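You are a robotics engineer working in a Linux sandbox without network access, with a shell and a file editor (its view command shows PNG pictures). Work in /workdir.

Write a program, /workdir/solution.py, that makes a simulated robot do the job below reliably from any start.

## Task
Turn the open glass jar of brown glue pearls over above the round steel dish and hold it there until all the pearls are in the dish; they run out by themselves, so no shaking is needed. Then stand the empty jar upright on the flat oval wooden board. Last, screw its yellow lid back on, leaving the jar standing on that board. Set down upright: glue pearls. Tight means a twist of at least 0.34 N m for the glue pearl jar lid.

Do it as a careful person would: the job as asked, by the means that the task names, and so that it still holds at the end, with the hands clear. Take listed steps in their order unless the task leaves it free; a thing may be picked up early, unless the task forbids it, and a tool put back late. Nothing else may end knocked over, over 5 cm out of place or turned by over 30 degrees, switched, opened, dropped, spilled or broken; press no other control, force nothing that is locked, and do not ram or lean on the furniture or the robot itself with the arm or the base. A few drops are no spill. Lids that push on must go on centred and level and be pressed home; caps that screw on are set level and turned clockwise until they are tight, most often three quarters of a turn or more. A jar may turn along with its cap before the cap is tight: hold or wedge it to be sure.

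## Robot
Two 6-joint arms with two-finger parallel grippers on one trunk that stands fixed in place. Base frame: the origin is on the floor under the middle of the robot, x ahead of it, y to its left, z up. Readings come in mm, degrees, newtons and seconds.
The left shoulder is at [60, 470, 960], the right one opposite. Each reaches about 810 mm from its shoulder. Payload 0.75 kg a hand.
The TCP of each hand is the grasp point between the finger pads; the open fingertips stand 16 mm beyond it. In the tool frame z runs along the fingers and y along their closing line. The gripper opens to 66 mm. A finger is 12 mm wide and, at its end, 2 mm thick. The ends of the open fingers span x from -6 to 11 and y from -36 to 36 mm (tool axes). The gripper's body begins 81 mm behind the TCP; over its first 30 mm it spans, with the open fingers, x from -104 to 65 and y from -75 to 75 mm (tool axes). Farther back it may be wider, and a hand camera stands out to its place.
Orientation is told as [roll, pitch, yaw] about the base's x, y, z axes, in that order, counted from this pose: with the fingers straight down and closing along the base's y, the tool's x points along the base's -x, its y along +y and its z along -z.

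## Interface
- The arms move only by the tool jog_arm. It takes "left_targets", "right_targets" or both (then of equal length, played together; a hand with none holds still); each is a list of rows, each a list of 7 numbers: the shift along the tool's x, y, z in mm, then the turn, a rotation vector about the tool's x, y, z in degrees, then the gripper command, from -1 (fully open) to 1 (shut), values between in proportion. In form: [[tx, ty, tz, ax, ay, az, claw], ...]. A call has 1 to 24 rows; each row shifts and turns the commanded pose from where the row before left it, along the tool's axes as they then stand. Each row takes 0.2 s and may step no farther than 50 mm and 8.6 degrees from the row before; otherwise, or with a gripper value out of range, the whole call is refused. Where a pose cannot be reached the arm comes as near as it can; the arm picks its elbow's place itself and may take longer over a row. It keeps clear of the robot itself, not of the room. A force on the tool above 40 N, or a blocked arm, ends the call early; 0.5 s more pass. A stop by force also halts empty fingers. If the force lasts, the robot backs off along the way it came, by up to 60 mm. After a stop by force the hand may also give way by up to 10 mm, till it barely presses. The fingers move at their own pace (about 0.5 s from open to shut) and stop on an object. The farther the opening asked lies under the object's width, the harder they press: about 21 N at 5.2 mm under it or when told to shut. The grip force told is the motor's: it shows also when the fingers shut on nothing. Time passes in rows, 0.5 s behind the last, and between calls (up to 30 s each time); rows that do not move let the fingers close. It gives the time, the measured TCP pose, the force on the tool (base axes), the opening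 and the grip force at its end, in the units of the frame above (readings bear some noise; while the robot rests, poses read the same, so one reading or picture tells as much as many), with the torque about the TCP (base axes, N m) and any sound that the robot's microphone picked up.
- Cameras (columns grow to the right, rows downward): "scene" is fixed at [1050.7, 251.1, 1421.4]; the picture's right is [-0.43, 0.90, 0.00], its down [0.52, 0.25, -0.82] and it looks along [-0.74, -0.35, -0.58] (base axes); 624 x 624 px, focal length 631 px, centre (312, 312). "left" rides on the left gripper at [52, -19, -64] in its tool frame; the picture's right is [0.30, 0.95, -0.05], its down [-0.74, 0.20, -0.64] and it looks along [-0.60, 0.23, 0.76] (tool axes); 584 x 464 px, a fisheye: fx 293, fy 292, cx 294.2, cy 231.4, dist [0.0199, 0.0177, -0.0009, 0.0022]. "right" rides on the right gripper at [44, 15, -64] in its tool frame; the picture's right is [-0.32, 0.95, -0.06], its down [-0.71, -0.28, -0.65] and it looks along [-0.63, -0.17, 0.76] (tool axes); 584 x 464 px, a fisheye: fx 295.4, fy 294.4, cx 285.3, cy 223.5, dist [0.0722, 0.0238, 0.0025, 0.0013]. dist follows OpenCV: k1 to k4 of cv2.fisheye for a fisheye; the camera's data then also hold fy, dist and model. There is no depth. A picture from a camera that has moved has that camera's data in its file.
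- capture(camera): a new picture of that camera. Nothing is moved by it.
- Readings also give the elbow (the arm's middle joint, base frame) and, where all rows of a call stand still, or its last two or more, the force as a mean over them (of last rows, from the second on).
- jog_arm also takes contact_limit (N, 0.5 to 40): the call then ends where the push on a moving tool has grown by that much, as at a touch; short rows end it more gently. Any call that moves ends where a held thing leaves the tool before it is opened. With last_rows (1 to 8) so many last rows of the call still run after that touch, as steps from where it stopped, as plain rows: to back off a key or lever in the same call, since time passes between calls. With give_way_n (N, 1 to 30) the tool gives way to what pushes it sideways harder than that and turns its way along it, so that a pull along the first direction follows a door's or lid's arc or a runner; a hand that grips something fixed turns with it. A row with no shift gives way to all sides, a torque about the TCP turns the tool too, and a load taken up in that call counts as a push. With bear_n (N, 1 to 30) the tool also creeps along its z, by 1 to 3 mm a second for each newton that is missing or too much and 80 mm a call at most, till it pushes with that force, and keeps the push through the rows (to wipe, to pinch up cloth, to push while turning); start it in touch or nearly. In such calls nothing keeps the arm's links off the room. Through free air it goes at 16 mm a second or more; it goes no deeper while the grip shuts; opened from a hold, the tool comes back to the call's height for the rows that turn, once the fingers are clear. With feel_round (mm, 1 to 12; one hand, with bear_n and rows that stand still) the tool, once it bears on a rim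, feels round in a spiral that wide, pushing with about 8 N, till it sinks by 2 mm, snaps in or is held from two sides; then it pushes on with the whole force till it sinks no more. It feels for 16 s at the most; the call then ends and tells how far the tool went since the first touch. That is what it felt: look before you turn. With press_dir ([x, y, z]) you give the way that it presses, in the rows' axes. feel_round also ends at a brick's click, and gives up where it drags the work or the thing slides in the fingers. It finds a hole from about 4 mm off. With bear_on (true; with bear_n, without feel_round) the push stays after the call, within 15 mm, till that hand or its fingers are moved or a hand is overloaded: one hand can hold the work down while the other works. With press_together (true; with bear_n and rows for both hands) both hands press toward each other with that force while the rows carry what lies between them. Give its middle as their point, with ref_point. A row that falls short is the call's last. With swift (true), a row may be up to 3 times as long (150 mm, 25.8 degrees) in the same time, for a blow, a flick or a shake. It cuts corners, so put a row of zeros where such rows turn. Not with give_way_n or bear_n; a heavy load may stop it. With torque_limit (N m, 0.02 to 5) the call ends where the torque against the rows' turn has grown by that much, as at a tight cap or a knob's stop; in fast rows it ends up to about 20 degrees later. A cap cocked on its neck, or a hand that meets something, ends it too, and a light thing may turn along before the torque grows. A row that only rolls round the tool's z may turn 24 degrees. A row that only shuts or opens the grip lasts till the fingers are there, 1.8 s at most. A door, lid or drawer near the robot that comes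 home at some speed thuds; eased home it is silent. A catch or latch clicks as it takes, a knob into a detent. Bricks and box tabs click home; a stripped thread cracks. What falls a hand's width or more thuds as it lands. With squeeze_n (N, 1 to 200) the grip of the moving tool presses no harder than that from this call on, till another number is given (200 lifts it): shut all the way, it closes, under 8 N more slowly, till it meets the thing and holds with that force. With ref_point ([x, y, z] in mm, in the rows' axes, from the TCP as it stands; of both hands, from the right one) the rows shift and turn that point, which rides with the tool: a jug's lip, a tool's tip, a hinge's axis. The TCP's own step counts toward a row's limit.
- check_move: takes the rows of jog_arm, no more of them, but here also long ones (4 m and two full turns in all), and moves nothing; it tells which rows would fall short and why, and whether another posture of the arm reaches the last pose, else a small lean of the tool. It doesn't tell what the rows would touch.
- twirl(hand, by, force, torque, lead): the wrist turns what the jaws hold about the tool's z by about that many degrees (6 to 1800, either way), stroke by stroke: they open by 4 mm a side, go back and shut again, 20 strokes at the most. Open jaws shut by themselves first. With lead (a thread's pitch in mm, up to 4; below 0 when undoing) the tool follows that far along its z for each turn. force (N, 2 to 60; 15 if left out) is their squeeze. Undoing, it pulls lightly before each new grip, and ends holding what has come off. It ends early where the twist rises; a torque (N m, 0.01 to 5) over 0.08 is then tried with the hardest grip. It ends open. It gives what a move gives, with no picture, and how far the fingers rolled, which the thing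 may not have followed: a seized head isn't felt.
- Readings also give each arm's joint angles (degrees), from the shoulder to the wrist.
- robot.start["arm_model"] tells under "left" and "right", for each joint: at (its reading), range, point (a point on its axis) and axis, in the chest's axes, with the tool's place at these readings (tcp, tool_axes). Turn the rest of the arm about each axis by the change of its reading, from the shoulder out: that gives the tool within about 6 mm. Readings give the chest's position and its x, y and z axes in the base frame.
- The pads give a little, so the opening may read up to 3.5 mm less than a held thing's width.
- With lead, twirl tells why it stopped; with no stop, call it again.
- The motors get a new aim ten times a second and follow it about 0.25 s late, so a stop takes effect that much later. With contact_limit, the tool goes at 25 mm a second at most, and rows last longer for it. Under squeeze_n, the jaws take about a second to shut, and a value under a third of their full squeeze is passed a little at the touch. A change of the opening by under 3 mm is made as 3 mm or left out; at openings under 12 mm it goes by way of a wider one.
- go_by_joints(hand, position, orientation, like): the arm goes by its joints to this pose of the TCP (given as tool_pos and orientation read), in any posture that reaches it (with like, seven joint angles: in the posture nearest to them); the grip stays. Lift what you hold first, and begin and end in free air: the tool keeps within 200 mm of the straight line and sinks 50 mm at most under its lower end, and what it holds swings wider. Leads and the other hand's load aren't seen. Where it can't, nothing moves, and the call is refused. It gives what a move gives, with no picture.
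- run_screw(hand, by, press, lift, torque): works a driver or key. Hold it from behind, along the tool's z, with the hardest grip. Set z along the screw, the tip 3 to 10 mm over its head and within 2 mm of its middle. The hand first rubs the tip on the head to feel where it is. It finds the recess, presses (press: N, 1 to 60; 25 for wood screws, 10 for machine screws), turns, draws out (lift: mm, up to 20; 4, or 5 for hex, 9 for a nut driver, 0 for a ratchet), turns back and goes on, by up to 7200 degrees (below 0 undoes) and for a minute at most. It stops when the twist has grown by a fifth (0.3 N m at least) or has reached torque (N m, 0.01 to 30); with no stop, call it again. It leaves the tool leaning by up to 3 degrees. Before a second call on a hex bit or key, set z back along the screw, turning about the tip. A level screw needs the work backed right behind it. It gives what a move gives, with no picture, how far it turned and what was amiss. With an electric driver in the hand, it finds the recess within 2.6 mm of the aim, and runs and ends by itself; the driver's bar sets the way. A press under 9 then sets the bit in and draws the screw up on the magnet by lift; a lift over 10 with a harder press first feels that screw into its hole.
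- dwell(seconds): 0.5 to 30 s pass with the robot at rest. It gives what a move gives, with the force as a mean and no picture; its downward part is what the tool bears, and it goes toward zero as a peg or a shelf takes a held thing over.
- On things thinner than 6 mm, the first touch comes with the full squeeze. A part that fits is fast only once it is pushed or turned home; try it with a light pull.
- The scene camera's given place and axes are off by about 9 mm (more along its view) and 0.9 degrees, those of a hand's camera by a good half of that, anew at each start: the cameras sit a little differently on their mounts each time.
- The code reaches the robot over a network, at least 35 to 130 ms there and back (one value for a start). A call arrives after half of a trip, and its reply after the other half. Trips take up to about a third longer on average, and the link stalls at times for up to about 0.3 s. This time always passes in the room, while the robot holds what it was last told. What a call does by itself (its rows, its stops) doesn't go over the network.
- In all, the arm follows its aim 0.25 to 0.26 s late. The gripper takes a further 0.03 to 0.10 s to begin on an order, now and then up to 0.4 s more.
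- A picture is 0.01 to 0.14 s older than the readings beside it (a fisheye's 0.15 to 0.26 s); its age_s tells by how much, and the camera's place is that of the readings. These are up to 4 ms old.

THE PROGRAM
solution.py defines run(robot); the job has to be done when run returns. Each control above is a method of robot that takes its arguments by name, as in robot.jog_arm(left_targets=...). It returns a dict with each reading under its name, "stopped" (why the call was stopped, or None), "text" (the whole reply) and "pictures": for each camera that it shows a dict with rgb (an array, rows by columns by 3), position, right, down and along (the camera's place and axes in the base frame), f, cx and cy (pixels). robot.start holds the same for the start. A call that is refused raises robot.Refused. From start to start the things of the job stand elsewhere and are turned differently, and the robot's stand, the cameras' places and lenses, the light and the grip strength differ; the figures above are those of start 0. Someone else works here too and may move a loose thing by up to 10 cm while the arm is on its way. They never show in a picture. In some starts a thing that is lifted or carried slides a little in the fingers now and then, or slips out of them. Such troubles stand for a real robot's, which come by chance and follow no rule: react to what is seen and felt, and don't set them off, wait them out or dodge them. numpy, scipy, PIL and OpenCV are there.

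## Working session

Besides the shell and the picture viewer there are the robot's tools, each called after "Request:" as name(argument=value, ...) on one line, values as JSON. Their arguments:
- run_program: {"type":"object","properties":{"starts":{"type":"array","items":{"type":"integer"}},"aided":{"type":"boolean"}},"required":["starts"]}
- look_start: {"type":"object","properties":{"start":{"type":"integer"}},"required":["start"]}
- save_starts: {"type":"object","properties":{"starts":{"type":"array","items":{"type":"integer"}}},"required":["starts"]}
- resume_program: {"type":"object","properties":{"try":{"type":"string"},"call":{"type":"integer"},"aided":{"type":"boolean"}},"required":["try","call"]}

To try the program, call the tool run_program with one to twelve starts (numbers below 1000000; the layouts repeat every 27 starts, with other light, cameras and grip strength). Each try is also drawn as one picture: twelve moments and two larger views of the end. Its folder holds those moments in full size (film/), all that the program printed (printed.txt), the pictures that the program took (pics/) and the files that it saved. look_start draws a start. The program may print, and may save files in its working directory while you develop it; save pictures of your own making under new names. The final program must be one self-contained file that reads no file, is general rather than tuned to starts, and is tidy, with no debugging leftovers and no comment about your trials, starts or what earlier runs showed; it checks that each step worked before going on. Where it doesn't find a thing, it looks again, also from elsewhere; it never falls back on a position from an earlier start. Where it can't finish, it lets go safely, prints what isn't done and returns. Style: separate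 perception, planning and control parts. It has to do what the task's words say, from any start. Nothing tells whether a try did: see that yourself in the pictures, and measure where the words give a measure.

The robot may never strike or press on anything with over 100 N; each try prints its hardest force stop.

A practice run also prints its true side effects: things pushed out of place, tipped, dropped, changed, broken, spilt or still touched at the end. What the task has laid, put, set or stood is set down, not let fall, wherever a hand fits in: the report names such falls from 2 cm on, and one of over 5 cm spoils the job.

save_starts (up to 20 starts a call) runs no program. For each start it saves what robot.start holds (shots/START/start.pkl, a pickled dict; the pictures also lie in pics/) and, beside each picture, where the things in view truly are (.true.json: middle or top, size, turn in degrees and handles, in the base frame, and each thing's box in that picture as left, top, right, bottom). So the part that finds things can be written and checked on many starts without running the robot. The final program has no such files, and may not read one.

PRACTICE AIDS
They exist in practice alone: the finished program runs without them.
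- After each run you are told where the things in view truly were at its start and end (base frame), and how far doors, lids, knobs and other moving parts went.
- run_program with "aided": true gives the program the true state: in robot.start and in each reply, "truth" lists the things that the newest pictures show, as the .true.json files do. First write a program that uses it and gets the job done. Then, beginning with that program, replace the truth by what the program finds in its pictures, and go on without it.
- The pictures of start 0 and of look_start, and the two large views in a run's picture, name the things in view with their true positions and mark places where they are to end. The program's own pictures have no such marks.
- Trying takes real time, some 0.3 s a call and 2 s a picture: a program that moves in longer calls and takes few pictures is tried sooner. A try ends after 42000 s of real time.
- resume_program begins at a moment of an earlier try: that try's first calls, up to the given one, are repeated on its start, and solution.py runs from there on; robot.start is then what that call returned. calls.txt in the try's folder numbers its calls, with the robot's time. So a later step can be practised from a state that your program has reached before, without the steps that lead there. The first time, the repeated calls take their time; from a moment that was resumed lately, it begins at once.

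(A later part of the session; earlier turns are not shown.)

```bash
cd /workdir/dev && cat src/b_perception.py
```

```text
# ======================================================================================
# Perception
# ======================================================================================

# Colour channels, as weights on the logarithms of red, green and blue. A colour cast or a
# shadow hardly changes their steps.
YELLOW = (-0.6, 1.6, -1.0)
ORANGE = (1.4, -0.8, -0.6)
STEEL = (-1.0, 0.0, 1.0)
DARK = (-0.3, -0.4, -0.3)


@dataclass(frozen=True)
class Round:
    """A round or oval shape between two level ellipses: (half length, half width, height)."""
    name: str
    colour: tuple
    contrast: float
    low: tuple
    high: tuple
    bore: float = 0.0

    @property
    def oval(self):
        return self.high[0] != self.high[1]

    def walls(self, outward):
        """For each wall: its lower and upper edge points with these normals, and its sense."""
        def edge(a, b, height):
            stretched = outward * [a, b, 0]
            return unit(stretched) * [a, b, 0] + UP * height

        yield edge(*self.low), edge(*self.high), 1
        if self.bore:
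            yield (edge(self.bore, self.bore, self.low[2]),
                   edge(self.bore, self.bore, self.high[2]), -1)

    def outline(self, eye):
        """Silhouette points as seen from the eye, and the silhouette's direction at them."""
        outward = compass(72)
        points, directions = [], []
        for low, high, sense in self.walls(outward):
            along = sense * np.cross(UP, outward)
            facing = np.sum(np.cross(along, high - low) * (eye - high), axis=1) > 0
            along[~facing] *= -1
            for edge, end_shows, way in ((low, eye[2] < self.low[2], along),
                                         (high, eye[2] > self.high[2], -along)):
                # The flat face of a ring washes out in bright light; its walls don't.
                usable = (facing != end_shows) & (facing | (not self.bore))
                points.append(edge[usable])
                directions.append(way[usable])
        return np.vstack(points), np.vstack(directions)


JAR = Round("jar", YELLOW, 0.15, (30.4, 30.4, 81.3), (30.4, 30.4, 83.2), bore=27.3)
LID = Round("lid", YELLOW, 0.15, (30.3, 30.3, 0.5), (30.2, 30.2, 14.5))
CAPPED = Round("jar", YELLOW, 0.15, (30.4, 30.4, 81.3), (30.2, 30.2, 102.5))
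DISH = Round("dish", STEEL, 0.08, (37.0, 37.0, 0.0), (54.8, 54.8, 36.0))
BOARD = Round("board", ORANGE, 0.15, (73.7, 48.9, 1.0), (73.7, 48.9, 19.5))


@dataclass(frozen=True)
class Fingers:
    """The edges of the two fingers that a hand's camera sees, in the tool's frame."""
    opening: float
    colour = DARK
    contrast = 0.3
    EDGES = (((-17.4, 4.25, -30.0), (-1.0, -0.24, 15.5), 14),
             ((-1.0, -0.24, 15.5), (8.7, -0.24, 15.5), 6),
             ((8.7, 1.8, 15.5), (15.9, 17.0, -20.0), 12))

    def outline(self, eye):
        points, directions = [], []
        for side, (first, last, count) in itertools.product((-1, 1), self.EDGES):
            ends = (np.array([first, last]) + [0, self.opening / 2, 0]) * [1, side, 1]
            way = unit(ends[1] - ends[0])
            points.append(np.linspace(ends[0] + 2 * way, ends[1] - 2 * way, count))
            directions.append(np.tile(-side * way, (count, 1)))
        return np.vstack(points), np.vstack(directions)


class View:
    """A picture with its lens and the place where its camera is believed to be."""

    def __init__(self, picture, place=None):
        self.picture = picture
        self.place = self.stated_place(picture) if place is None else place
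        smooth = cv2.GaussianBlur(np.asarray(picture["rgb"], np.float32), (0, 0), 0.7)
        self.rgb = smooth
        self.log_rgb = np.log(smooth + 30)

    @staticmethod
    def stated_place(picture):
        return pose_from_axes(picture["position"], [picture[k] for k in ("right", "down", "along")])

    def channel(self, colour):
        return self.log_rgb @ np.float32(colour)

    def pixels(self, points):
        """Where points, given in the camera's frame, appear."""
        lens = self.picture
        x, y, z = np.moveaxis(points, -1, 0)
        if lens.get("model") == "fisheye":
            radius = np.hypot(x, y) + 1e-9
            theta = np.arctan2(radius, z)
            scale = theta * np.polyval([*lens["dist"][::-1], 1], theta ** 2) / radius
        else:
            scale = 1 / np.maximum(z, 1e-3)
        return np.stack([lens["f"] * x * scale + lens["cx"],
                         lens.get("fy", lens["f"]) * y * scale + lens["cy"]], axis=-1)

    def project(self, points):
        """Where points, given in the base frame, appear."""
        return self.pixels(apply(inv(self.place), points))

    def shows(self, pixels):
        rows, columns = self.rgb.shape[:2]
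        return np.all((pixels > 3) & (pixels < [columns - 4, rows - 4]), axis=-1)

    def trace(self, shape, seen):
        """Outline points, their pixels and outward normals, for a pose in the camera's frame."""
        points, directions = shape.outline(inv(seen)[:3, 3])
        pixels = self.pixels(apply(seen, points))
        along = unit(self.pixels(apply(seen, points + 0.1 * directions)) - pixels)
        return points, pixels, np.c_[-along[:, 1], along[:, 0]]


def sample(image, pixels):
    return map_coordinates(image, [pixels[..., 1], pixels[..., 0]], order=1, mode="nearest")


def find_edges(view, shape, pixels, normals, reach):
    """Along each normal, where the shape's colour ends, and whether it does so clearly."""
    offsets = np.arange(-reach - 2, reach + 2.01, 0.25)
    probes = pixels[:, None] + normals[:, None] * offsets[:, None]
    rgb = np.stack([sample(view.rgb[..., k], probes) for k in range(3)], axis=-1)
    profile = np.log(rgb + 30) @ shape.colour
    fall, offsets = profile[:, :-8] - profile[:, 8:], offsets[4:-4]
    best = np.argmax(fall * np.exp(-0.5 * (offsets / reach) ** 2), axis=1)
    each = np.arange(len(best))
    # The logarithm shifts a blurred edge towards its dark side; the plain colours don't.
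    change = rgb[:, :-8] - rgb[:, 8:]
    slope = np.einsum("nkc,nc->nk", change, change[each, best])
    slope *= np.abs(offsets - offsets[best][:, None]) <= 1.5
    weights = np.maximum(slope - 0.7 * slope.max(axis=1, keepdims=True), 0) + 1e-9
    offset = weights @ offsets / weights.sum(axis=1)
    clear = (fall[each, best] > 0.4 * shape.contrast) & view.shows(pixels)
    return pixels + normals * offset[:, None], clear


@dataclass
class Fit:
    seen: np.ndarray         # the shape's pose in the camera's frame
    support: float           # the share of its outline that the picture bears out
    information: np.ndarray  # the inverse covariance of the fit's six parameters


def fit_outline(view, shape, seen_at, spread, reaches=(5, 3, 2, 1.5), step=np.zeros(6)):
    """Lay a shape's outline on the picture's edges.

    seen_at turns six parameters into a pose in the camera's frame; spread tells how far from
    zero they are expected to lie.
    """
    prior = np.diag(1 / np.square(spread))
    for reach in reaches:
        points, pixels, normals = view.trace(shape, seen_at(step))
        edges, clear = find_edges(view, shape, pixels, normals, reach)

        def misses(at):
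            return np.sum((view.pixels(apply(seen_at(at), points)) - edges) * normals, axis=1)

        for _ in range(4):
            miss = misses(step)
            slopes = np.array([(misses(step + 1e-3 * e) - miss) / 1e-3 for e in np.eye(6)])
            weighted = slopes * clear / (1 + (miss / (0.4 * reach)) ** 2) / 0.5 ** 2
            information = weighted @ slopes.T
            step = step - np.linalg.solve(information + prior, weighted @ miss + prior @ step)
    return Fit(seen_at(step), np.mean(clear & (np.abs(misses(step)) < 1.2)), information)


def find_mount(view, stated, opening):
    """The place of a hand's camera in the tool's frame, from the outline of the fingers."""
    fingers = Fingers(opening)
    points, _, normals = view.trace(fingers, inv(stated))
    across, along = np.arange(-12, 12.1, 1.5), np.arange(-21, 21.1, 3)
    shifts = np.array(list(itertools.product(across, across, along)))
    pixels = view.pixels(apply(inv(stated), points) - shifts[:, None])
    dark = view.channel(DARK)
    score = sum(np.tanh(sample(dark, pixels - normals * k) - sample(dark, pixels + normals * k))
                for k in (3, 7)).mean(axis=1)
    fit = fit_outline(view, fingers, lambda step: inv(stated @ nudge(step)),
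                      (3.2, 3.2, 6.3, 0.3, 0.3, 0.3), (8, 4, 2, 1.5),
                      np.r_[shifts[score.argmax()], 0, 0, 0])
    return inv(fit.seen), fit.support


def candidates(view, shape, centre, extent, count=3):
    """The likeliest poses of an upright shape whose foot is at the centre's height."""
    cell, border = 2.0, 40
    xs, ys = (c + cell * np.arange(-(e // cell) - border, e // cell + border + 1)
              for c, e in zip(centre, extent))
    ground = np.stack([*np.meshgrid(xs, ys, indexing="ij"),
                       np.full((len(xs), len(ys)), centre[2])], axis=-1)
    image = view.channel(shape.colour)

    def slopes(height):
        pixels = view.project(ground + UP * height)
        flat = cv2.GaussianBlur(sample(image, pixels), (0, 0), 0.6 if shape.bore else 1.0)
        slope = np.stack(np.gradient(flat), axis=-1) * view.shows(pixels)[..., None]
        return slope / (norm(slope, axis=-1, keepdims=True) + 0.2 * shape.contrast)

    def window(array, point):
        i, j = np.round(point[:2] / cell).astype(int) + border
        return array[i:i + len(xs) - 2 * border, j:j + len(ys) - 2 * border]

    low_slopes, high_slopes = slopes(shape.low[2]), slopes(shape.high[2])
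    to_eye = np.float32(view.place[:3, 3] - window(ground, np.zeros(3)))
    yaws = range(0, 180, 10) if shape.oval else [0]
    scores = np.zeros((len(yaws), *to_eye.shape[:2]), np.float32)
    for outward in compass(32):
        on_low, on_high = ((s @ np.float32(-outward[:2])) for s in (low_slopes, high_slopes))
        on_low, on_high = on_low * np.abs(on_low), on_high * np.abs(on_high)
        for score, yaw in zip(scores, yaws):
            spin = turn(UP * yaw)
            for low, high, sense in shape.walls(outward @ spin):
                low, high = spin @ low, spin @ high
                wall = sense * np.cross(np.cross(UP, outward), high - low)
                at_low = (to_eye @ np.float32(wall) > high @ wall) == (to_eye[0, 0, 2] > low[2])
                score += sense * np.where(at_low, window(on_low, low), window(on_high, high))
    best = scores.max(axis=0) / (64 if shape.bore else 32)
    peaks = np.argwhere((best == maximum_filter(best, 11)) & (best > 0.05))
    peaks = sorted(map(tuple, peaks), key=lambda peak: -best[peak])[:count]
    return [(best[i, j], pose(ground[i + border, j + border], turn(UP * yaws[scores[:, i, j].argmax()])))
            for i, j in peaks]


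def refine(view, shape, place, shift=10.0, lean=4.0, reaches=(5, 3, 2, 1.5)):
    """Fit a shape that is within a few pixels of this place."""
    middle = pose(UP * shape.high[2])
    before, after = inv(view.place) @ place @ middle, inv(middle)
    return fit_outline(view, shape, lambda step: before @ nudge(step) @ after,
                       (shift, shift, shift, lean, lean, 10 if shape.oval else 1e-3), reaches)




def filling(view, shape, seen):
    """The share of a shape's face that has more of its colour than the surroundings have."""
    image = view.channel(shape.colour)
    rim = next(shape.walls(compass(36)))[1]

    def colours(scale):
        pixels = view.pixels(apply(seen, rim * [scale, scale, 1]))
        return sample(image, pixels)

    if shape.bore:
        band = np.max([colours(scale) for scale in (0.85, 0.9, 0.95)], axis=0)
        return np.mean(band > np.median([colours(0.3), colours(0.6)]) + 0.5 * shape.contrast)
    _, pixels, normals = view.trace(shape, seen)
    around = np.median(sample(image, pixels + 5 * normals))
    return np.mean([colours(scale) > around + 0.3 * shape.contrast for scale in (0.3, 0.6, 0.85)])
```

```bash
cd /workdir/dev && cat rec.py lib.py mk.sh pics.py lg.py x/base.py x/base2.py
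```

```text
# ---- development recorder ----
import pickle as _pk, time as _tm
class _Rec:
    def __init__(s, robot):
        s.r=robot; s.start=robot.start; s.Refused=robot.Refused; s.log=[('start',{},robot.start)]
    def __getattr__(s, n):
        f=getattr(s.r,n)
        def g(**k):
            try: o=f(**k)
            except s.r.Refused as e:
                print('REFUSED',n,e); raise
            s.log.append((n,k,o)); return o
        return g
_run=run
def run(robot):
    r=_Rec(robot)
    try: _run(r)
    finally: _pk.dump(r.log,open('log.pkl','wb'))
import glob
from geo import json,pickle,sys,load,loadlog,captures,allthings,short,draw,toolR,IDX
from montage import montage
for f in sorted(glob.glob('/workdir/dev/src/*.py')): exec(compile(open(f).read(),f,'exec'))
SH={'jar':JAR,'lid':LID,'dish':DISH,'board':BOARD}
def tpose(o): return pose([*o['centre'][:2],o['foot_top_z'][0]],turn(UP*o['yaw']))
def toolT(r,h): return pose(r[h+'_tool_pos'],toolR(r[h+'_orientation']))
def overlay(view,items,sc=1,crop=None):
    im=cv2.resize(view.picture['rgb'][...,::-1],None,fx=sc,fy=sc,interpolation=cv2.INTER_CUBIC)
    for shape,seen in items:
        _,px,n=view.trace(shape,seen)
        for u in px:
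            if np.abs(u).max()<5000: cv2.circle(im,tuple(np.round(((u+.5)*sc-.5)*16).astype(int).tolist()),14,(255,0,0),-1,cv2.LINE_AA,4)
    if crop:
        c=np.clip((px.mean(0)*sc).astype(int),0,im.shape[1::-1]); im=np.pad(im,((crop,crop),(crop,crop),(0,0)))[c[1]:c[1]+2*crop,c[0]:c[0]+2*crop]
    return im
cd /workdir/dev; cat src/a_geometry.py src/b_perception.py x/per.py x/base.py x/base2.py x/model1.py x/see.py x/$1.py rec.py > ../solution.py
from geo import *
from montage import montage
# usage: cols scale run:idx,idx ...   (idx = capture number; 'all')
ims=[];lab=[]
sc=float(sys.argv[2])
for a in sys.argv[3:]:
    run,ix=a.split(':'); C=captures(loadlog(run))
    for j in (range(len(C)) if ix=='all' else map(int,ix.split(','))):
        i,c,p,r,_=C[j]; ims.append(cv2.resize(p['rgb'][-464:,:584,::-1],None,fx=sc,fy=sc,interpolation=cv2.INTER_AREA if sc<1 else cv2.INTER_CUBIC)); lab.append(f'{run} #{j} call {i}')
cv2.imwrite('../tmp/m.jpg',montage(ims,int(sys.argv[1]),None,lab))
from geo import *
L=loadlog(sys.argv[1]); a,b=(int(x) for x in sys.argv[2:4]); hs=sys.argv[4:] or ['left','right']
for i,(n,k,r) in list(enumerate(L))[a:b+1]:
    if 't' not in r: print(i,n,k if n=='capture' else ''); continue
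    T={short(o['name']):o for o in r.get('truth',[])}
    print(i,n[:3],{a[:5]:(len(b) if 'targ' in a else b) for a,b in k.items()},*[f"{h[0]} {r[h+'_tool_pos']} {r[h+'_orientation']} F{[round(x) for x in r[h+'_force']]} {r[h+'_torque'][2]} w{r[h+'_opening']}" for h in hs],*[f"{n}{[int(x) for x in T[n]['centre']]} {T[n]['yaw']:.0f} {T[n]['tilt']}" for n in('jar','lid') if n in T],(r['stopped'] or '')[:90])
import cv2, numpy as np
from scipy.spatial.transform import Rotation
np.set_printoptions(precision=2,suppress=True,linewidth=200)
DOWN=np.diag([-1.,1,-1])
def turn(v): return cv2.Rodrigues(np.radians(np.asarray(v,float)))[0]
def turn_vector(R): return Rotation.from_matrix(R[:3,:3]).as_rotvec(degrees=True)
def pose(p=(0,0,0),R=None):
    T=np.eye(4); T[:3,3]=p
    if R is not None: T[:3,:3]=R
    return T
inv=np.linalg.inv
def square(M):
    u,_,v=np.linalg.svd(M); return u@v
J6=[0,1,3,4,5,6]
class Chain:
    def __init__(s,start,h):
        m=start['arm_model'][h]; c=np.array(start['chest position'])
        s.q0=np.array(m['at'])[J6]; s.ax=np.array(m['axis'])[J6]; s.ax/=np.linalg.norm(s.ax,axis=1)[:,None]
        s.pt=np.array(m['point'])[J6]+c; s.rng=np.array(m['range'])[J6]
        s.T0=pose(np.array(m['tcp'])+c,square(np.array(m['tool_axes']).T))
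    def fk(s,q,jac=False):
        T=np.eye(4); A=[];P=[]
        for a,p,d in zip(s.ax,s.pt,q-s.q0):
            A.append(T[:3,:3]@a); P.append(T[:3,:3]@p+T[:3,3])
            Q=turn(a*d); T=T@pose(p-Q@p,Q)
        T=T@s.T0
        if not jac: return T
        A=np.array(A);P=np.array(P)
        return T,np.vstack([np.cross(A,T[:3,3]-P).T,A.T])
    def ik(s,G,q):
        q=np.array(q,float)
        for i in range(80):
            T,J=s.fk(q,True); J[3:]*=200
            e=np.r_[G[:3,3]-T[:3,3],200*np.radians(turn_vector(G[:3,:3]@T[:3,:3].T))]
            if np.abs(e).max()<1e-2: return q
            d=np.linalg.solve(J.T@J+4*np.eye(6),J.T@e); q+=np.degrees(d/max(1,np.abs(d).max()/.3))
        return None
    def solve(s,G):
        out=[]
        for q4 in(-100,0,100):
            q=s.ik(G,[40,0,100,q4,60,0])
            if q is None: continue
            if q[4]<0: q=q+[0,0,0,180,-2*q[4],180]
            q=(q+180)%360-180
            if np.all(q>s.rng[:,0]+3) and np.all(q<s.rng[:,1]-3): return q
class Arm:
    def __init__(s,robot,h):
        s.robot=robot; s.h=h; s.ch=Chain(robot.start,h); s.read(robot.start); s.aim=s.T.copy(); s.claw=-1 if s.grip<3 else 1; s.bias=np.zeros(6)
    def read(s,r):
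        h=s.h; s.r=r; s.T=pose(r[h+'_tool_pos'],Rotation.from_euler('xyz',r[h+'_orientation'],degrees=True).as_matrix()@DOWN)
        s.q=np.array(r[h+'_joint angles'])[J6]; s.opening=r[h+'_opening']; s.grip=r[h+'_grasp_force']
    def show(s,t=''):
        r=s.r;h=s.h; print(t,len(s.robot.log)-1,r['t'],r[h+'_tool_pos'],r[h+'_orientation'],'F',r[h+'_force'],r[h+'_torque'],'w',s.opening,s.grip,r['stopped'] or '')
    def play(s,path,**k):
        for i in range(0,len(path),24):
            rows=[]
            for G in path[i:i+24]:
                D=inv(s.aim)@G; rows.append([float(x) for x in (*D[:3,3],*turn_vector(D),s.claw)]); s.aim=G
            r=s.robot.jog_arm(**{s.h+'_targets':rows},**k); s.read(r)
            if r['stopped']: s.show('STOP'); s.aim=s.T.copy(); return False
        return True
    def line(s,G,mm=25,deg=6,**k):
        A=s.aim; v=turn_vector(A[:3,:3].T@G[:3,:3]); d=G[:3,3]-A[:3,3]
        n=int(max(1,np.ceil(np.linalg.norm(d)/mm),np.ceil(np.linalg.norm(v)/deg)))
        return s.play([pose(A[:3,3]+d*u,A[:3,:3]@turn(v*u)) for u in np.arange(1,n+1)/n],**k)
    def joints(s,q):
        q0=s.ch.ik(s.aim,s.q); n=1
        while True:
            P=[s.ch.fk(q0+(q-q0)*u) for u in np.arange(0,n+1)/n]
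            if all(np.linalg.norm(turn_vector(inv(a)@b))<7.5 and np.linalg.norm(a[:3,3]-b[:3,3])<30 for a,b in zip(P,P[1:])): break
            n+=1+n//5
        return s.play(P[1:])
    def settle(s,G,tol=1.0,n=8,gain=0.9):
        qg=s.ch.ik(G,s.q)
        for i in range(n):
            D=inv(G)@s.T
            if np.linalg.norm(D[:3,3])<tol and np.linalg.norm(turn_vector(D))<tol: break
            e=qg-s.ch.ik(s.T,s.q)
            s.play([s.ch.fk(s.ch.ik(s.aim,s.q)+gain*e)])
        print('settled',i,G[:3,3]-s.T[:3,3],turn_vector(inv(G)@s.T))
    def go(s,G,**k):
        lag=s.ch.ik(s.aim,s.q)-s.ch.ik(s.T,s.q)
        return s.line(s.ch.fk(s.ch.ik(G,s.q)+lag),**k)
    def jaws(s,c,n=2,**k):
        s.claw=c; return s.play([s.aim]*n,**k)
    def look(s): return s.robot.capture(camera=s.h)['pictures'][s.h]
def side(yaw,pitch):
    z=np.array([np.cos(np.radians(pitch)),0,-np.sin(np.radians(pitch))]); x=np.array([-z[2],0,z[0]])
    return turn([0,0,yaw])@np.array([x,np.cross(z,x),z]).T
NAMES={'glue pearl jar':'jar','screw dish':'dish','oval beech plaque':'board','glue pearl jar lid':'lid'}
def truth(r): return {NAMES.get(o['name'],o['name']):o for o in r['truth']}
def radial(arm,p): return np.degrees(np.arctan2(p[1]-arm.ch.pt[0][1],p[0]-arm.ch.pt[0][0]))
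OFF={1:dict(right=[-1,-.55,.6,2.6,-.7,2.8],left=[-.5,-.6,.6,.95,-.75,.8])}
HALF=np.array([.06,.65,.15,.2,.1,.1])
class Arm2(Arm):
    def __init__(s,robot,h,start,model):
        s.robot=robot; s.h=h; s.ch=Chain(model,h); s.off=np.array(OFF[start][h]); s.read(robot.start); s.aim=s.T.copy(); s.claw=-1 if s.grip<3 else 1; s.pl=np.zeros(6)
    def read(s,r):
        Arm.read(s,r); s.q=s.ch.ik(s.T,s.q); s.W=s.ch.fk(s.q+s.off)
    def followq(s,Q,**k):
        q=s.q; c=s.ch.ik(s.aim,q); P=[]; last=s.aim
        for qn in Q:
            d=qn-s.off-q; pl=np.clip(s.pl+d/.08,-1,1); c=c+d+HALF*(pl-s.pl); s.pl=pl; q=q+d; G=s.ch.fk(c)
            v=turn_vector(inv(last)@G); n=int(np.ceil(max(np.linalg.norm(v)/8,1)))
            P+=[pose(last[:3,3]+(G[:3,3]-last[:3,3])*u,last[:3,:3]@turn(v*u)) for u in np.arange(1,n+1)/n]; last=G
        return s.play(P,**k)
    def follow(s,path,**k):
        Q=[s.q+s.off]
        for G in path: Q.append(s.ch.ik(G,Q[-1]))
        return s.followq(Q[1:],**k)
    def to(s,G,mm=20,deg=6,**k):
        A=s.W; v=turn_vector(A[:3,:3].T@G[:3,:3]); d=G[:3,3]-A[:3,3]
        n=int(max(1,np.ceil(np.linalg.norm(d)/mm),np.ceil(np.linalg.norm(v)/deg)))
        return s.follow([pose(A[:3,3]+d*u,A[:3,:3]@turn(v*u)) for u in np.arange(1,n+1)/n],**k)
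    def swing(s,G):
        q=s.ch.solve(G); q0=s.q+s.off; n=int(np.abs(q-q0).max()/4)+2
        return s.followq([q0+(q-q0)*u for u in np.arange(1,n+1)/n])
    def exact(s,G,tol=1,n=8,**k):
        s.to(G,**k)
        for i in range(n):
            if np.linalg.norm(G[:3,3]-s.W[:3,3])<tol: break
            s.to(G)
        print('exact',i,s.W[:3,3]-G[:3,3],turn_vector(s.W[:3,:3]@G[:3,:3].T))
def tell(r,*names):
    T=truth(r); print('   truth',[(n,T[n]['centre'],T[n]['yaw'],T[n]['tilt'],{k:v for k,v in T[n].items() if k not in('name','centre','size','yaw','tilt','box')}) for n in names if n in T])
```

```bash
cd /workdir/dev && cat geo.py x/per.py x/see.py x/e3.py x/e4.py x/e5.py x/e9.py x/e10.py x/e11.py x/e12.py t16.py t17.py t18.py t19.py
```

```text
import json, cv2, numpy as np, pickle, sys
from scipy.spatial.transform import Rotation as Ro
np.set_printoptions(precision=2,suppress=True,linewidth=200)
R0=np.diag([-1.,1,-1])
def toolR(o): return Ro.from_euler('xyz',o,degrees=True).as_matrix()@R0
def camR(p):
    M=np.array([p['right'],p['down'],p['along']],float).T
    u,_,v=np.linalg.svd(M); return u@v
def proj_c(p,X):
    X=np.asarray(X,float)
    if p.get('model')=='fisheye':
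        r=np.hypot(X[...,0],X[...,1])+1e-12; th=np.arctan2(r,X[...,2]); k=p['dist']; t2=th*th
        d=th*(1+t2*(k[0]+t2*(k[1]+t2*(k[2]+t2*k[3]))))/r
    else: d=1/X[...,2]
    return np.stack([p['f']*X[...,0]*d+p['cx'],p.get('fy',p['f'])*X[...,1]*d+p['cy']],-1)
def proj(p,X,R=None,t=None):
    R=camR(p) if R is None else R; t=np.array(p['position']) if t is None else t
    return proj_c(p,(np.asarray(X)-t)@R)
def circle(c,a,b=None,yaw=0,n=72):
    b=b or a; t=np.linspace(0,2*np.pi,n,endpoint=False); y=np.radians(yaw)
    x=a*np.cos(t); v=b*np.sin(t)
    return np.c_[c[0]+x*np.cos(y)-v*np.sin(y),c[1]+x*np.sin(y)+v*np.cos(y),np.full(n,c[2])]
def draw(im,uv,col=(0,0,255),closed=True,sc=1):
    cv2.polylines(im,[np.round(((uv+.5)*sc-.5)*16).astype(np.int32)],closed,col,1,cv2.LINE_AA,4)
def load(i):
    s=pickle.load(open(f'/workdir/shots/{i}/start.pkl','rb'))
    T={c:json.load(open(f'/workdir/shots/{i}/pics/000_{c}.true.json'))['things'] for c in('scene','left','right')}
    return s,T
def short(n): return {'glue pearl jar':'jar','screw dish':'dish','oval beech plaque':'board','glue pearl jar lid':'lid','turner wax stick':'wax'}.get(n,'crepe')
def allthings(T): return {short(o['name']):o for c in T for o in T[c]}
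IDX=[0,1,3,4,5,6]
def rot(v): return cv2.Rodrigues(np.asarray(v,float))[0]
def rotvec(R): return Ro.from_matrix(R).as_rotvec()
class Kin:
    def __init__(s,start,h):
        m=start['arm_model'][h]; c=np.array([0,0,960.])
        s.q0=np.array(m['at'])[IDX]; s.ax=np.array(m['axis'])[IDX]; s.ax/=np.linalg.norm(s.ax,axis=1)[:,None]
        s.pt=np.array(m['point'])[IDX]+c; s.rng=np.array(m['range'])[IDX]; s.p0=np.array(m['tcp'])+c
        u,_,v=np.linalg.svd(np.array(m['tool_axes']).T); s.R0=u@v
    def fk(s,q,jac=False):
        R=np.eye(3); t=np.zeros(3); A=[];P=[]
        for a,p,d in zip(s.ax,s.pt,np.radians(q-s.q0)):
            A.append(R@a); P.append(R@p+t)
            Q=rot(a*d); t=R@(p-Q@p)+t; R=R@Q
        p=R@s.p0+t; R=R@s.R0
        if not jac: return p,R
        A=np.array(A);P=np.array(P)
        return p,R,np.vstack([np.cross(A,p-P).T,A.T])
    def ik(s,p,R,q):
        q=np.array(q,float)
        for i in range(50):
            pp,RR,J=s.fk(q,True); J[3:]*=200
            e=np.r_[p-pp,200*rotvec(R@RR.T)]
            if np.abs(e).max()<1e-3: break
            q+=np.degrees(np.clip(np.linalg.solve(J.T@J+1e-1*np.eye(6),J.T@e),-.3,.3))
        return q
def loadlog(run): return pickle.load(open(f'/workdir/runs/{run}/log.pkl','rb'))
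def captures(L):
    out=[]; last=L[0][2]
    for i,(n,k,r) in enumerate(L):
        if 't' in r: last=r
        if n=='capture': out.append((i,k['camera'],r['pictures'][k['camera']],last,r.get('truth')))
    return out
def locate(view,shape,place,extent=50,dzs=(-24,-16,-8,0,8,16,24),lean=4):
    C=[c for dz in dzs for c in candidates(view,shape,place[:3,3]+UP*dz,(extent,extent),1)]
    if not C: return None
    C.sort(key=lambda c:-c[0])
    return max((refine(view,shape,c[1],lean=lean) for c in C[:3]),key=lambda f:f.support)
def see(A,shape,guess,lean=8):
    v=View(A.look(),A.W@np.array(MOUNT[A.h])); f=locate(v,shape,guess,extent=20,dzs=(-6,-3,0,3,6),lean=lean)
    f=refine(v,shape,v.place@f.seen,lean=lean,reaches=(8,4,2,1.5)); W=v.place@f.seen
    print('see',shape.name,round(f.support,2),apply(W,UP*shape.high[2]),np.degrees(W[:2,2]),'in hand',apply(inv(A.W)@W,UP*shape.high[2])); return W
def run(robot):
    T=truth(robot.start); jar=np.array(T['jar']['centre']); dish=np.array(T['dish']['centre']); zt=T['jar']['foot_top_z'][0]
    J,L=Arm2(robot,'right',1,MODEL),Arm2(robot,'left',1,MODEL)
    L.to(pose([350,330,1050],DOWN))
    yaw=radial(J,jar)+30; th=26
    R=side(yaw,th); G=pose(np.r_[jar[:2],zt+94],R)@pose([-3,0,-6]); jarT=pose(np.r_[jar[:2],zt]); H=inv(G)@jarT
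    fw=turn([0,0,yaw])[:,0]
    J.swing(pose([0,0,100]-fw*30)@G); J.exact(pose(-fw*30)@G); J.exact(G,mm=6); J.look(); J.show()
    J.jaws(1,3); J.show(); J.look(); tell(robot.capture(camera='scene'),'jar')
    J.to(pose([0,0,55])@G,mm=8); J.show(); J.look(); tell(J.r,'jar')
    yaw=radial(J,dish)+35
    def at(rho):
        R=side(yaw,np.interp(rho,[0,100,180],[th,th,8]))@turn([0,0,-rho]); m=(H@pose([0,0,98]))[:3,3]; n=R@H[:3,2]; tau=np.degrees(np.arccos(np.clip(n[2],-1,1)))
        h=np.interp(tau,[0,20,45,60,90,120,150],[116,120,100,82,56,52,50])
        return pose(np.r_[dish[:2]-10*n[:2],zt+36+h]-R@m,R),tau
    J.to(at(0)[0],mm=15); J.show(); print(J.q)
    last=0
    for rho in(60,80,100,120,140,160,180):
        J.follow([at(r)[0] for r in range(last+4,rho+1,4)]); last=rho; J.read(robot.dwell(seconds=1.5)); J.show(f'rho {rho} tau {at(rho)[1]:.0f}'); J.look(); tell(robot.capture(camera='scene'),'jar')
    J.read(robot.dwell(seconds=5)); J.look(); tell(robot.capture(camera='scene'),'jar','dish'); print(J.q)
    J.follow([at(r)[0] for r in range(174,-1,-6)]); J.show(); J.look(); tell(robot.capture(camera='scene'),'jar')
    print({k for n,_,r in robot.log for k in r if not k.startswith(('left','right'))})
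def run(robot):
    T=truth(robot.capture(camera='scene')); jar=np.array(T['jar']['centre']); board=np.array(T['board']['centre']); lid=np.array(T['lid']['centre']); zt=T['board']['foot_top_z'][0]
    J,L=Arm2(robot,'right',1,MODEL),Arm2(robot,'left',1,MODEL)
    W=see(J,JAR,pose(jar-UP*49)); W[:3,:3]=turn_onto(UP,W[:3,2])@turn(UP*bearing(J.W[:3,2])); H=inv(J.W)@W
    yaw=radial(J,board)+30; B=pose(np.r_[board[:2],zt+22],turn(UP*yaw)); G=B@inv(H)
    J.to(raised(G,40)); J.exact(raised(G,10)); tell(J.r,'jar')
    for d in(6,3,0,-3,-6):
        J.to(raised(G,d)); J.show(f'{d} {J.W[2,3]-G[2,3]:.1f}'); tell(J.r,'jar')
    J.to(raised(J.W,0.5)); J.show()
    J.jaws(-1); tell(J.r,'jar'); J.to(pose(-B[:3,0]*45+UP*10)@J.W,mm=10); tell(J.r,'jar'); J.to(pose(-B[:3,0]*150+UP*80)@J.W)
    RL=turn(UP*radial(L,lid))@DOWN; P=pose(np.r_[lid[:2],zt]); grasp=pose(UP*21.5,RL)@pose([-1,0,0])
    L.exact(raised(P@grasp,30)); P=pose(see(L,LID,P,lean=.5)[:3,3])
    L.exact(P@grasp@pose([15,0,0]),mm=8); L.exact(P@grasp,mm=5); see(L,LID,P,lean=.5); L.jaws(1,3); L.show(); tell(L.r,'lid')
    L.to(raised(L.W,140),mm=12); W=see(L,LID,L.W@inv(grasp)); tell(L.r,'lid')
    T=truth(robot.capture(camera='scene')); jar=np.array(T['jar']['centre']); RL=turn(UP*radial(L,jar))@DOWN; h=(inv(L.W)@W)[:3,3]
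    G=pose(jar+UP*49,RL)@pose(-h); L.to(raised(G,25)); L.exact(raised(G,20)); see(L,JAR,pose(jar-UP*49),lean=.5); tell(L.r,'lid','jar')
    L.exact(raised(G,4),tol=.8); see(L,JAR,pose(jar-UP*49),lean=.5); tell(L.r,'lid','jar')
    for d in(1,-2,-5,-8,-11,-14):
        L.to(raised(G,d)); L.show(f'{d} {L.W[:3,3]-G[:3,3]}'); tell(L.r,'lid','jar')
    L.look(); robot.capture(camera='scene')
def run(robot):
    L=Arm2(robot,'left',1,MODEL) if 'left_tool_pos' in robot.start else None
    if L is None:
        robot.start=robot.dwell(seconds=.5); L=Arm2(robot,'left',1,MODEL)
    L.show(); 
    r=robot.jog_arm(left_targets=[[0,0,0,0,0,0,1]]*4,bear_n=10,feel_round=6); L.read(r); print(r['text']); L.show(); tell(robot.capture(camera='scene'),'lid','jar'); L.look()
    r=robot.twirl(hand='left',by=720,force=20,torque=0.45,lead=3); L.read(r); print(r['text']); L.show(); tell(robot.capture(camera='scene'),'lid','jar'); L.look()
def run(robot):
    L=Arm2(robot,'left',1,MODEL); J=Arm2(robot,'right',1,MODEL)
    def jog(rows,**k):
        r=robot.jog_arm(left_targets=rows,**k); L.read(r); L.aim=L.T.copy(); T=truth(r); print(r['t'],r['left_tool_pos'],r['left_orientation'],r['left_force'],r['left_torque'],L.opening,r['right_opening'],(r['stopped'] or '')[:70],'|',[(T[n]['centre'],T[n]['yaw'],T[n]['tilt']) for n in('lid','jar')],(T['lid']['yaw']-T['jar']['yaw'])%360); print([l for l in r['text'].split('\n') if not l.startswith(('right','chest','left','t:'))]); return r
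    robot.capture(camera='scene')
    jog([[0,0,0,0,0,10,1]]*5,bear_n=15)
    jar=np.array(truth(robot.capture(camera='scene'))['jar']['centre']); yaw=84; fw=turn(UP*yaw)[:,0]
    G=pose(np.r_[jar[:2],820+82],side(yaw,18))@pose([-4,0,-10]); J.exact(pose(-45*fw)@G)
    W=see(J,LID,pose(jar+UP*40),lean=1); G=pose(W[:3,3]-UP*10,side(yaw,18))@pose([-4,0,-10]); J.exact(pose(-25*fw)@G); J.exact(G,mm=5); J.jaws(1,2); J.show(); see(J,LID,W); tell(robot.capture(camera='scene'),'jar','lid')
    for a in(-180,180):
        r=robot.check_move(left_targets=[[0,0,0,0,0,a/24,1]]*24); print(r['text'])
def run(robot):
    L=Arm2(robot,'left',1,MODEL); J=Arm2(robot,'right',1,MODEL)
    def sh(t):
        r=L.r; T=truth(r); print(t,r['left_tool_pos'],r['left_orientation'],np.round(r['left_force']),r['left_torque'][2],r['right_torque'][2],L.opening,r['right_opening'],(r['stopped'] or '')[30:90],'|',[(T[n]['centre'],T[n]['yaw'],T[n]['tilt']) for n in('lid','jar')],(T['lid']['yaw']-T['jar']['yaw'])%360)
    lid=np.array(truth(robot.capture(camera='scene'))['lid']['centre']); W=pose(lid-UP*7.5)
    L.play([raised(L.aim,12)]); L.aim=L.T.copy(); sh('relax'); done=0
    for s in range(9):
        L.jaws(-1,1); L.to(raised(L.W,16)); W=see(L,LID,W,lean=3)
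        at=lambda yaw:pose(W[:3,3]+UP*22.5,turn(UP*yaw)@DOWN)@pose([-3,0,0])
        L.exact(raised(at(-56),14),1.5); W=see(L,LID,W,lean=3); L.exact(at(-56),1.5,mm=5); L.jaws(1,1); sh('shut')
        for i in range(3):
            ok=L.play([L.aim@pose([3,0,0])@nudge(np.array([0,0,.04*k,0,0,4.*k]))@pose([-3,0,0]) for k in range(1,8)],torque_limit=.45+.3*done); sh('turn')
            if not ok: break
        J.read(L.r); see(J,LID,W); robot.capture(camera='scene')
        if not ok: done+=1
        if done==3: break
    L.read(robot.dwell(seconds=1)); sh('dwell'); print([l for n,k,r in robot.log for l in r.get('text','').split('\n') if 'sound' in l or 'heard' in l])
def run(robot):
    for h in('left','right'):
        A=Arm(robot,h); rng=np.random.default_rng(0)
        for q3 in(80,60,50,40,30,22,15):
            q=np.array([15,72-q3/2,q3,0,108-q3/2-10,0.]); A.joints(q); G=A.aim.copy(); F=[]; lag=[]
            for i in range(10):
                A.line(G@nudge(rng.uniform(-1,1,6)*[2,6,4,0,0,20])); F.append(norm(A.r[h+'_force'])); lag.append(A.ch.ik(A.aim,A.q)-A.q)
            print(h,q3,A.T[:3,3],np.round(np.sort(F)[-4:]),np.mean(lag,0),np.std(lag,0))
def run(robot):
    L=Arm2(robot,'left',1,MODEL); J=Arm2(robot,'right',1,MODEL)
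    L.to(pose([350,120,1090],turn([0,0,-90])@DOWN))
    for R in(side(90,0),side(90,0)@turn([0,0,-90])):
        J.swing(pose([350,30,970],R)); L.look(); robot.capture(camera='scene')
    J.to(pose([350,-100,1050],R)); J.swing(pose([400,-300,1050],DOWN))
    for p,y in(([250,100,1000],-90),([330,100,960],-170),([150,100,960],-10)):
        L.to(pose(p,turn([0,0,y])@DOWN)); L.look()
from lib import *
import time
from multiprocessing import Pool
def one(i):
    s,T=load(i); A=allthings(T); out=[]
    for cam in('scene','left','right'):
        v=View(s['pictures'][cam])
        for n,sh in SH.items():
            C=[c for dz in((0,) if cam=='scene' else(-20,0,20)) for c in candidates(v,sh,(480,0,800+dz),(330,520),3)]
            for sc,pl in C:
                f=refine(v,sh,pl,lean=1 if cam=='scene' else 3); W=v.place@f.seen
                near=min(A,key=lambda k:norm(W[:2,3]-A[k]['centre'][:2])); d=norm(W[:2,3]-A[near]['centre'][:2])
                out.append((i,cam,n,near if d<70 else '-',sc,f.support,filling(v,sh,f.seen),W[:3,3],tilt(W),norm(f.seen[:3,3])))
    return out
if __name__=='__main__':
    t0=time.time(); R=sum(Pool(2).map(one,range(40)),[]); pickle.dump(R,open('../tmp/det.pkl','wb')); print(time.time()-t0)
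from lib import *
R=pickle.load(open('../tmp/det.pkl','rb'))
for n in SH:
  for cams in(('scene',),('left','right')):
    S=[r for r in R if r[2]==n and r[1] in cams]; q=lambda r:r[5]*r[6]
    best=sorted((max([r for r in S if r[0]==i and r[3]==n] or [(i,0,0,0,0,0,0)],key=q) for i in range(40)),key=q)
    f=lambda r:f'{r[0]}{str(r[1])[0]}:{r[3]} {r[4]:.2f}/{r[5]:.2f}/{r[6]:.2f}'
    print(n,cams[0],'TRUE ',*[f(best[k])+',' for k in(0,1,2,3,5,8,20)]); print('      FALSE',*[f(r)+',' for r in sorted([r for r in S if r[3]!=n],key=q)[::-1][:7]])
from lib import *
R=pickle.load(open('../tmp/det.pkl','rb')); ims=[];lab=[]
for a in sys.argv[1:]:
    i,c,n,t=a.split(':'); r=max([r for r in R if r[0]==int(i) and r[1][0]==c and r[2]==n and (r[3]==n)==(t=='T')],key=lambda r:r[5]*r[6])
    v=View(load(int(i))[0]['pictures'][r[1]]); ims.append(overlay(v,[(SH[n],refine(v,SH[n],candidates(v,SH[n],r[7],(10,10),1)[0][1]).seen)],1.6,125)); lab.append(a)
cv2.imwrite('../tmp/m.jpg',montage(ims,6,None,lab))
from lib import *
ims=[];ims2=[];ims3=[]
for i,c in((1,'scene'),(18,'scene'),(26,'scene'),(11,'scene'),(13,'scene'),(14,'left'),(18,'left')):
    s,T=load(i); A=allthings(T); v=View(s['pictures'][c]); b=A['board']['centre']
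    G=np.stack([*np.meshgrid(b[0]+np.arange(-110,110.),b[1]+np.arange(-110,110.)),np.full((220,220),820)],-1); px=v.project(G).astype(np.float32)
    ims.append(cv2.remap(v.picture['rgb'][...,::-1],px[...,0],px[...,1],1))
    for L,col in((ims2,ORANGE),(ims3,(2,-2.2,-.2))):
        g=sample(v.channel(col),px); L.append(cv2.cvtColor(np.clip(90+(g-np.median(g))*500,0,255).astype(np.uint8),cv2.COLOR_GRAY2BGR))
    print(i,b,A['board']['yaw'],[(round(float(x[0]),2),x[1][:2,3]) for x in candidates(v,BOARD,(480,0,800),(330,520),4)])
cv2.imwrite('../tmp/m.jpg',montage(ims+ims2+ims3,7))
```

```bash
cd /workdir/dev && cat t12.py; python3 t12.py; cat sfm.py; cat ../shots/1/pics/000_scene.true.json | head -150
```

```text
from geo import *
for i in list(range(27))+[27,28,29]:
    s,T=load(i); A=allthings(T)
    def f(n):
        if n not in A: return '-'
        c=np.array(A[n]['centre'][:2]); return f"{n} {c[0]:.0f},{c[1]:4.0f}"+(f" L{np.linalg.norm(c-[60,470]):.0f} R{np.linalg.norm(c-[60,-470]):.0f}" if n not in('wax','crepe') else '')
    print(f'{i:2d}',' | '.join(f(n) for n in('jar','dish','board','lid','wax','crepe')),A['board']['yaw'])
 0 jar 410, -47 L624 R549 | dish 639,-199 L885 R639 | board 561,  28 L668 R706 | lid 525, 217 L529 R830 | - | - 80.0
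 1 jar 336,-169 L696 R408 | dish 458,-232 L807 R464 | board 453,  75 L557 R672 | lid 418, 257 L417 R810 | wax 566, -13 | - 111.0
 2 jar 436,-103 L685 R525 | dish 477,-255 L836 R469 | board 347,  20 L534 R568 | lid 459, 175 L496 R758 | wax 520, -55 | crepe 579, 200 92.0
 3 jar 353,-141 L678 R441 | dish 634,-245 L917 R617 | board 505,  99 L579 R722 | lid 432, 208 L455 R773 | - | - -10.0
 4 jar 364,-142 L683 R447 | dish 451,-288 L853 R431 | board 356,  17 L541 R570 | lid 440, 216 L457 R784 | wax 521,  -3 | crepe 602, 233 -5.0
 5 jar 324, -60 L592 R488 | dish 382,-206 L749 R416 | board 356,  83 L487 R627 | lid 449, 259 L443 R826 | wax 517, -30 | - 18.0
 6 jar 482, -83 L696 R573 | dish 384,-219 L761 R410 | board 407, 131 L485 R694 | lid 442, 259 L436 R823 | wax 544,  74 | - 19.0
 7 jar 459,  80 L558 R679 | dish 369, 245 L382 R779 | board 506, -81 L709 R592 | lid 532,-264 L873 R515 | wax 344,  59 | crepe 416,-237 -75.0
 8 jar 386, -62 L624 R522 | dish 488,-311 L891 R457 | board 515,  48 L621 R689 | lid 479, 196 L501 R787 | wax 597,-103 | - -41.0
 9 jar 258,  -8 L517 R503 | dish 367,-134 L678 R455 | board 280, 128 L407 R637 | lid 412, 305 L389 R851 | wax 484,  38 | crepe 497, 326 -176.0
10 jar 499, 155 L540 R764 | dish 337, 169 L409 R696 | board 510, -68 L701 R603 | lid 500,-221 L819 R506 | wax 380,   2 | crepe 383,-267 164.0
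11 jar 330,-224 L745 R365 | dish 545,-254 L871 R531 | board 439,  74 L548 R663 | lid 400, 236 L413 R784 | wax 503, -51 | crepe 530, 261 -109.0
12 jar 475, 152 L523 R748 | dish 348, 175 L412 R706 | board 467, -22 L639 R605 | lid 518,-237 L842 R514 | wax 361, -15 | crepe 370,-306 144.0
13 jar 444,-268 L832 R434 | dish 652,-251 L933 R631 | board 508,  71 L600 R702 | lid 498, 219 L505 R816 | - | - 113.0
14 jar 351,  -5 L557 R549 | dish 638,-186 L874 R644 | board 444,  90 L540 R679 | lid 422, 228 L435 R786 | - | - 86.0
15 jar 380,-167 L713 R441 | dish 547,-187 L818 R563 | board 412,  81 L525 R654 | lid 432, 312 L404 R866 | wax 579,  70 | - 45.0
16 jar 339, -21 L565 R529 | dish 309,-176 L692 R385 | board 350,  95 L474 R635 | lid 400, 207 L430 R758 | wax 508,  -5 | - 10.0
17 jar 405,  -7 L589 R577 | dish 382,-143 L692 R459 | board 309, 127 L424 R647 | lid 414, 222 L432 R777 | wax 509,  -6 | crepe 558, 343 -6.0
18 jar 426, -84 L664 R532 | dish 530,-266 L873 R512 | board 378,  85 L499 R640 | lid 426, 228 L439 R788 | wax 540,-129 | crepe 531, 215 -169.0
19 jar 355,-163 L698 R426 | dish 531,-179 L802 R554 | board 440,  81 L544 R669 | lid 496, 216 L505 R813 | wax 571,  29 | - -31.0
20 jar 415,-340 L884 R378 | dish 550,-351 L956 R504 | board 403,  29 L559 R606 | - | wax 587,-200 | - -9.0
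21 jar 462,  72 L566 R675 | dish 527, 208 L535 R823 | board 563, -93 L755 R629 | lid 555,-289 L906 R527 | wax 373,  85 | crepe 389,-223 31.0
22 jar 334,  22 L525 R563 | dish 337,-140 L670 R431 | board 383, 177 L436 R723 | lid 424, 293 L405 R845 | wax 582, 131 | - 22.0
23 jar 539, -76 L726 R620 | dish 560,-238 L867 R551 | board 493,  83 L581 R702 | lid 441, 229 L451 R796 | - | - 74.0
24 jar 352,-158 L693 R427 | dish 596,-208 L864 R597 | board 494,  28 L619 R661 | lid 471, 182 L502 R771 | - | - -85.0
25 jar 452, -60 L659 R567 | dish 521,-241 L847 R515 | board 402, 130 L482 R691 | lid 463, 240 L464 R816 | wax 577,  -9 | - -34.0
26 jar 272, -76 L586 R447 | dish 521,-302 L899 R491 | board 348,  67 L495 R609 | lid 460, 181 L493 R764 | wax 565, -41 | crepe 583, 180 140.0
27 jar 410, -47 L624 R549 | dish 639,-199 L885 R639 | board 561,  28 L668 R706 | lid 525, 217 L529 R830 | - | - 80.0
28 jar 336,-169 L696 R408 | dish 458,-232 L807 R464 | board 453,  75 L557 R672 | lid 418, 257 L417 R810 | wax 566, -13 | - 111.0
29 jar 436,-104 L686 R525 | dish 477,-255 L836 R469 | board 347,  20 L534 R568 | lid 459, 175 L496 R758 | wax 520, -55 | crepe 579, 200 92.0
from lib import *
from geo import Kin
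from scipy.optimize import least_squares
exec(open('/workdir/dev/x/per.py').read())
def rays(p,uv):
    x=(uv[:,0]-p['cx'])/p['f']; y=(uv[:,1]-p['cy'])/p.get('fy',p['f'])
    if p.get('model')!='fisheye': return unit(np.c_[x,y,np.ones(len(x))])
    r=np.hypot(x,y)+1e-12; th=r.copy()
    for _ in range(20): th=r/np.polyval([*p['dist'][::-1],1],th**2)
    return np.c_[x/r*np.sin(th),y/r*np.sin(th),np.cos(th)]
def solve(run,maxcall=10**9):
    L=loadlog(run); s=L[0][2]; A={}
    for n,k,r in L[::-1]: A.update({short(o['name']):o for o in r.get('truth',[])})
    zt=A['board']['foot_top_z'][0]; V=[]; M={}
    for (i,h,p,r,_) in [(0,'scene',s['pictures']['scene'],s,0)]+[c for c in captures(L) if c[1]!='scene' and c[0]<maxcall]+[(0,h,s['pictures'][h],s,0) for h in('left','right')]:
        v=View(p); v.h=h; v.i=i; v.r=r
        if h!='scene':
            v.T=toolT(r,h)
            if h not in M: M[h]=find_mount(v,inv(v.T)@v.place,r[h+'_opening'])[0]
            v.M=M[h]; v.place=v.T@v.M
        v.read=v.place.copy(); V.append(v)
    sift=cv2.SIFT_create(3000,contrastThreshold=0.02)
    xs,ys=np.arange(150,800,.8),np.arange(-500,550,.8); G=np.stack([*np.meshgrid(xs,ys),np.full((len(ys),len(xs)),zt)],-1)
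    for v in V:
        px=v.project(G); g=sample(v.log_rgb.mean(2),px); ok=v.shows(px)&(g>np.log(130))
        hp=cv2.GaussianBlur(g,(0,0),1)-cv2.GaussianBlur(g,(0,0),10); im=np.clip(128+hp*900,0,255).astype(np.uint8)
        for n,o in A.items():
            c=np.array(list(itertools.product([-.5,.5],repeat=3)))*o['size']; X=c@turn(UP*o['yaw']).T+o['centre']; e=v.place[:3,3]
            X=e+(X-e)*((zt-e[2])/np.minimum(X[:,2:]-e[2],-5)); m=ok.astype(np.uint8); cv2.fillConvexPoly(m,cv2.convexHull(((X[:,:2]-[150,-500])/.8).astype(np.int32)),0); ok=m>0
        kp,v.des=sift.detectAndCompute(im,cv2.erode(ok.astype(np.uint8),np.ones((11,11))))
        v.xy=np.array([k.pt for k in kp]).reshape(-1,2)*.8+[150,-500]; v.uv=v.project(np.c_[v.xy,np.full(len(kp),zt)]); v.ray=rays(v.picture,v.uv)
    bf=cv2.BFMatcher(); P=[]
    for a,b in itertools.combinations(range(len(V)),2):
        if V[a].des is None or V[b].des is None or len(V[b].des)<5: continue
        m=np.array([(x.queryIdx,x.trainIdx) for x,y in bf.knnMatch(V[a].des,V[b].des,k=2) if x.distance<.8*y.distance and norm(V[a].xy[x.queryIdx]-V[b].xy[x.trainIdx])<90])
        if len(m)<14: continue
        H,inl=cv2.findHomography(V[a].xy[m[:,0]],V[b].xy[m[:,1]],cv2.RANSAC,1.5)
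        if H is not None and inl.sum()>=12: P.append((a,b,m[inl[:,0]>0]))
    obs=[]
    for k,v in enumerate(V):
        for n in('lid','board','dish','jar'):
            tp=tpose(A[n]); c=apply(tp,UP*SH[n].high[2])
            if not v.shows(v.project(c)): continue
            f=locate(v,SH[n],tp,dzs=(-10,0,10))
            if f and f.support>.88: obs.append((k,n,c,v.pixels(apply(f.seen,UP*SH[n].high[2]))))
    def res(x):
        T=[v.read@nudge(x[6*k:6*k+6]) for k,v in enumerate(V)]; Ti=[inv(t) for t in T]; out=[]
        for a,b,m in P:
            d=V[b].ray[m[:,1]]@T[b][:3,:3].T; X=T[b][:3,3]+d*((zt-T[b][2,3])/d[:,2:]); out.append((V[a].pixels(apply(Ti[a],X))-V[a].uv[m[:,0]]).ravel()*min(1,norm(X.mean(0)-T[a][:3,3])/V[a].picture['f']/(norm(X.mean(0)-T[b][:3,3])/V[b].picture['f'])))
        for k,n,c,uv in obs: out.append(V[k].pixels(apply(Ti[k],c+UP*x[-1]*(n=='jar')))-uv)
        out.append(x[:-1]/np.tile([100,100,100,30,30,30],len(V)))
        return np.concatenate(out)
    x=least_squares(res,np.zeros(6*len(V)+1),max_nfev=8).x
    o=least_squares(res,x,loss='cauchy',f_scale=.7,max_nfev=15); x=o.x
    print(run,'pairs',len(P),'res',np.median(abs(o.fun)),'ring dz',x[-1])
    out=[]
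    for k,v in enumerate(V):
        n=sum(len(m) for a,b,m in P if k in(a,b)); T=v.read@nudge(x[6*k:6*k+6])
        out.append(dict(h=v.h,i=v.i,n=n,cam=T,pic=v.picture,r={a:b for a,b in v.r.items() if a!='pictures'},M=getattr(v,'M',None)))
    pickle.dump((A,s,out),open(f'/workdir/tmp/sfm_{run}.pkl','wb'))
if __name__=='__main__':
    for run in sys.argv[1:]: solve(run)
{"time_s": 0.0, "things": [{"name": "glue pearl jar", "centre": [336.0, -169.0, 847.0], "size": [72.0, 72.0, 98.0], "yaw": 7.0, "tilt": 0, "foot_top_z": [798.0, 896.0], "box": [244, 377, 310, 469]}, {"name": "screw dish", "centre": [458.0, -232.0, 816.0], "size": [110.0, 107.0, 36.0], "yaw": 113.0, "tilt": 0, "foot_top_z": [798.0, 834.0], "box": [285, 482, 391, 584]}, {"name": "oval beech plaque", "centre": [453.0, 75.0, 809.0], "size": [150.0, 100.0, 22.0], "yaw": 111.0, "tilt": 0, "foot_top_z": [798.0, 820.0], "box": [426, 296, 508, 396]}, {"name": "glue pearl jar lid", "centre": [418.0, 257.0, 805.0], "size": [61.0, 61.0, 15.0], "yaw": -52.0, "tilt": 0, "foot_top_z": [798.0, 813.0], "box": [481, 229, 527, 267]}, {"name": "turner wax stick", "centre": [566.0, -13.0, 808.0], "size": [100.0, 24.0, 20.0], "yaw": 142.0, "tilt": 0, "foot_top_z": [798.0, 818.0], "box": [492, 400, 552, 486]}]}
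```

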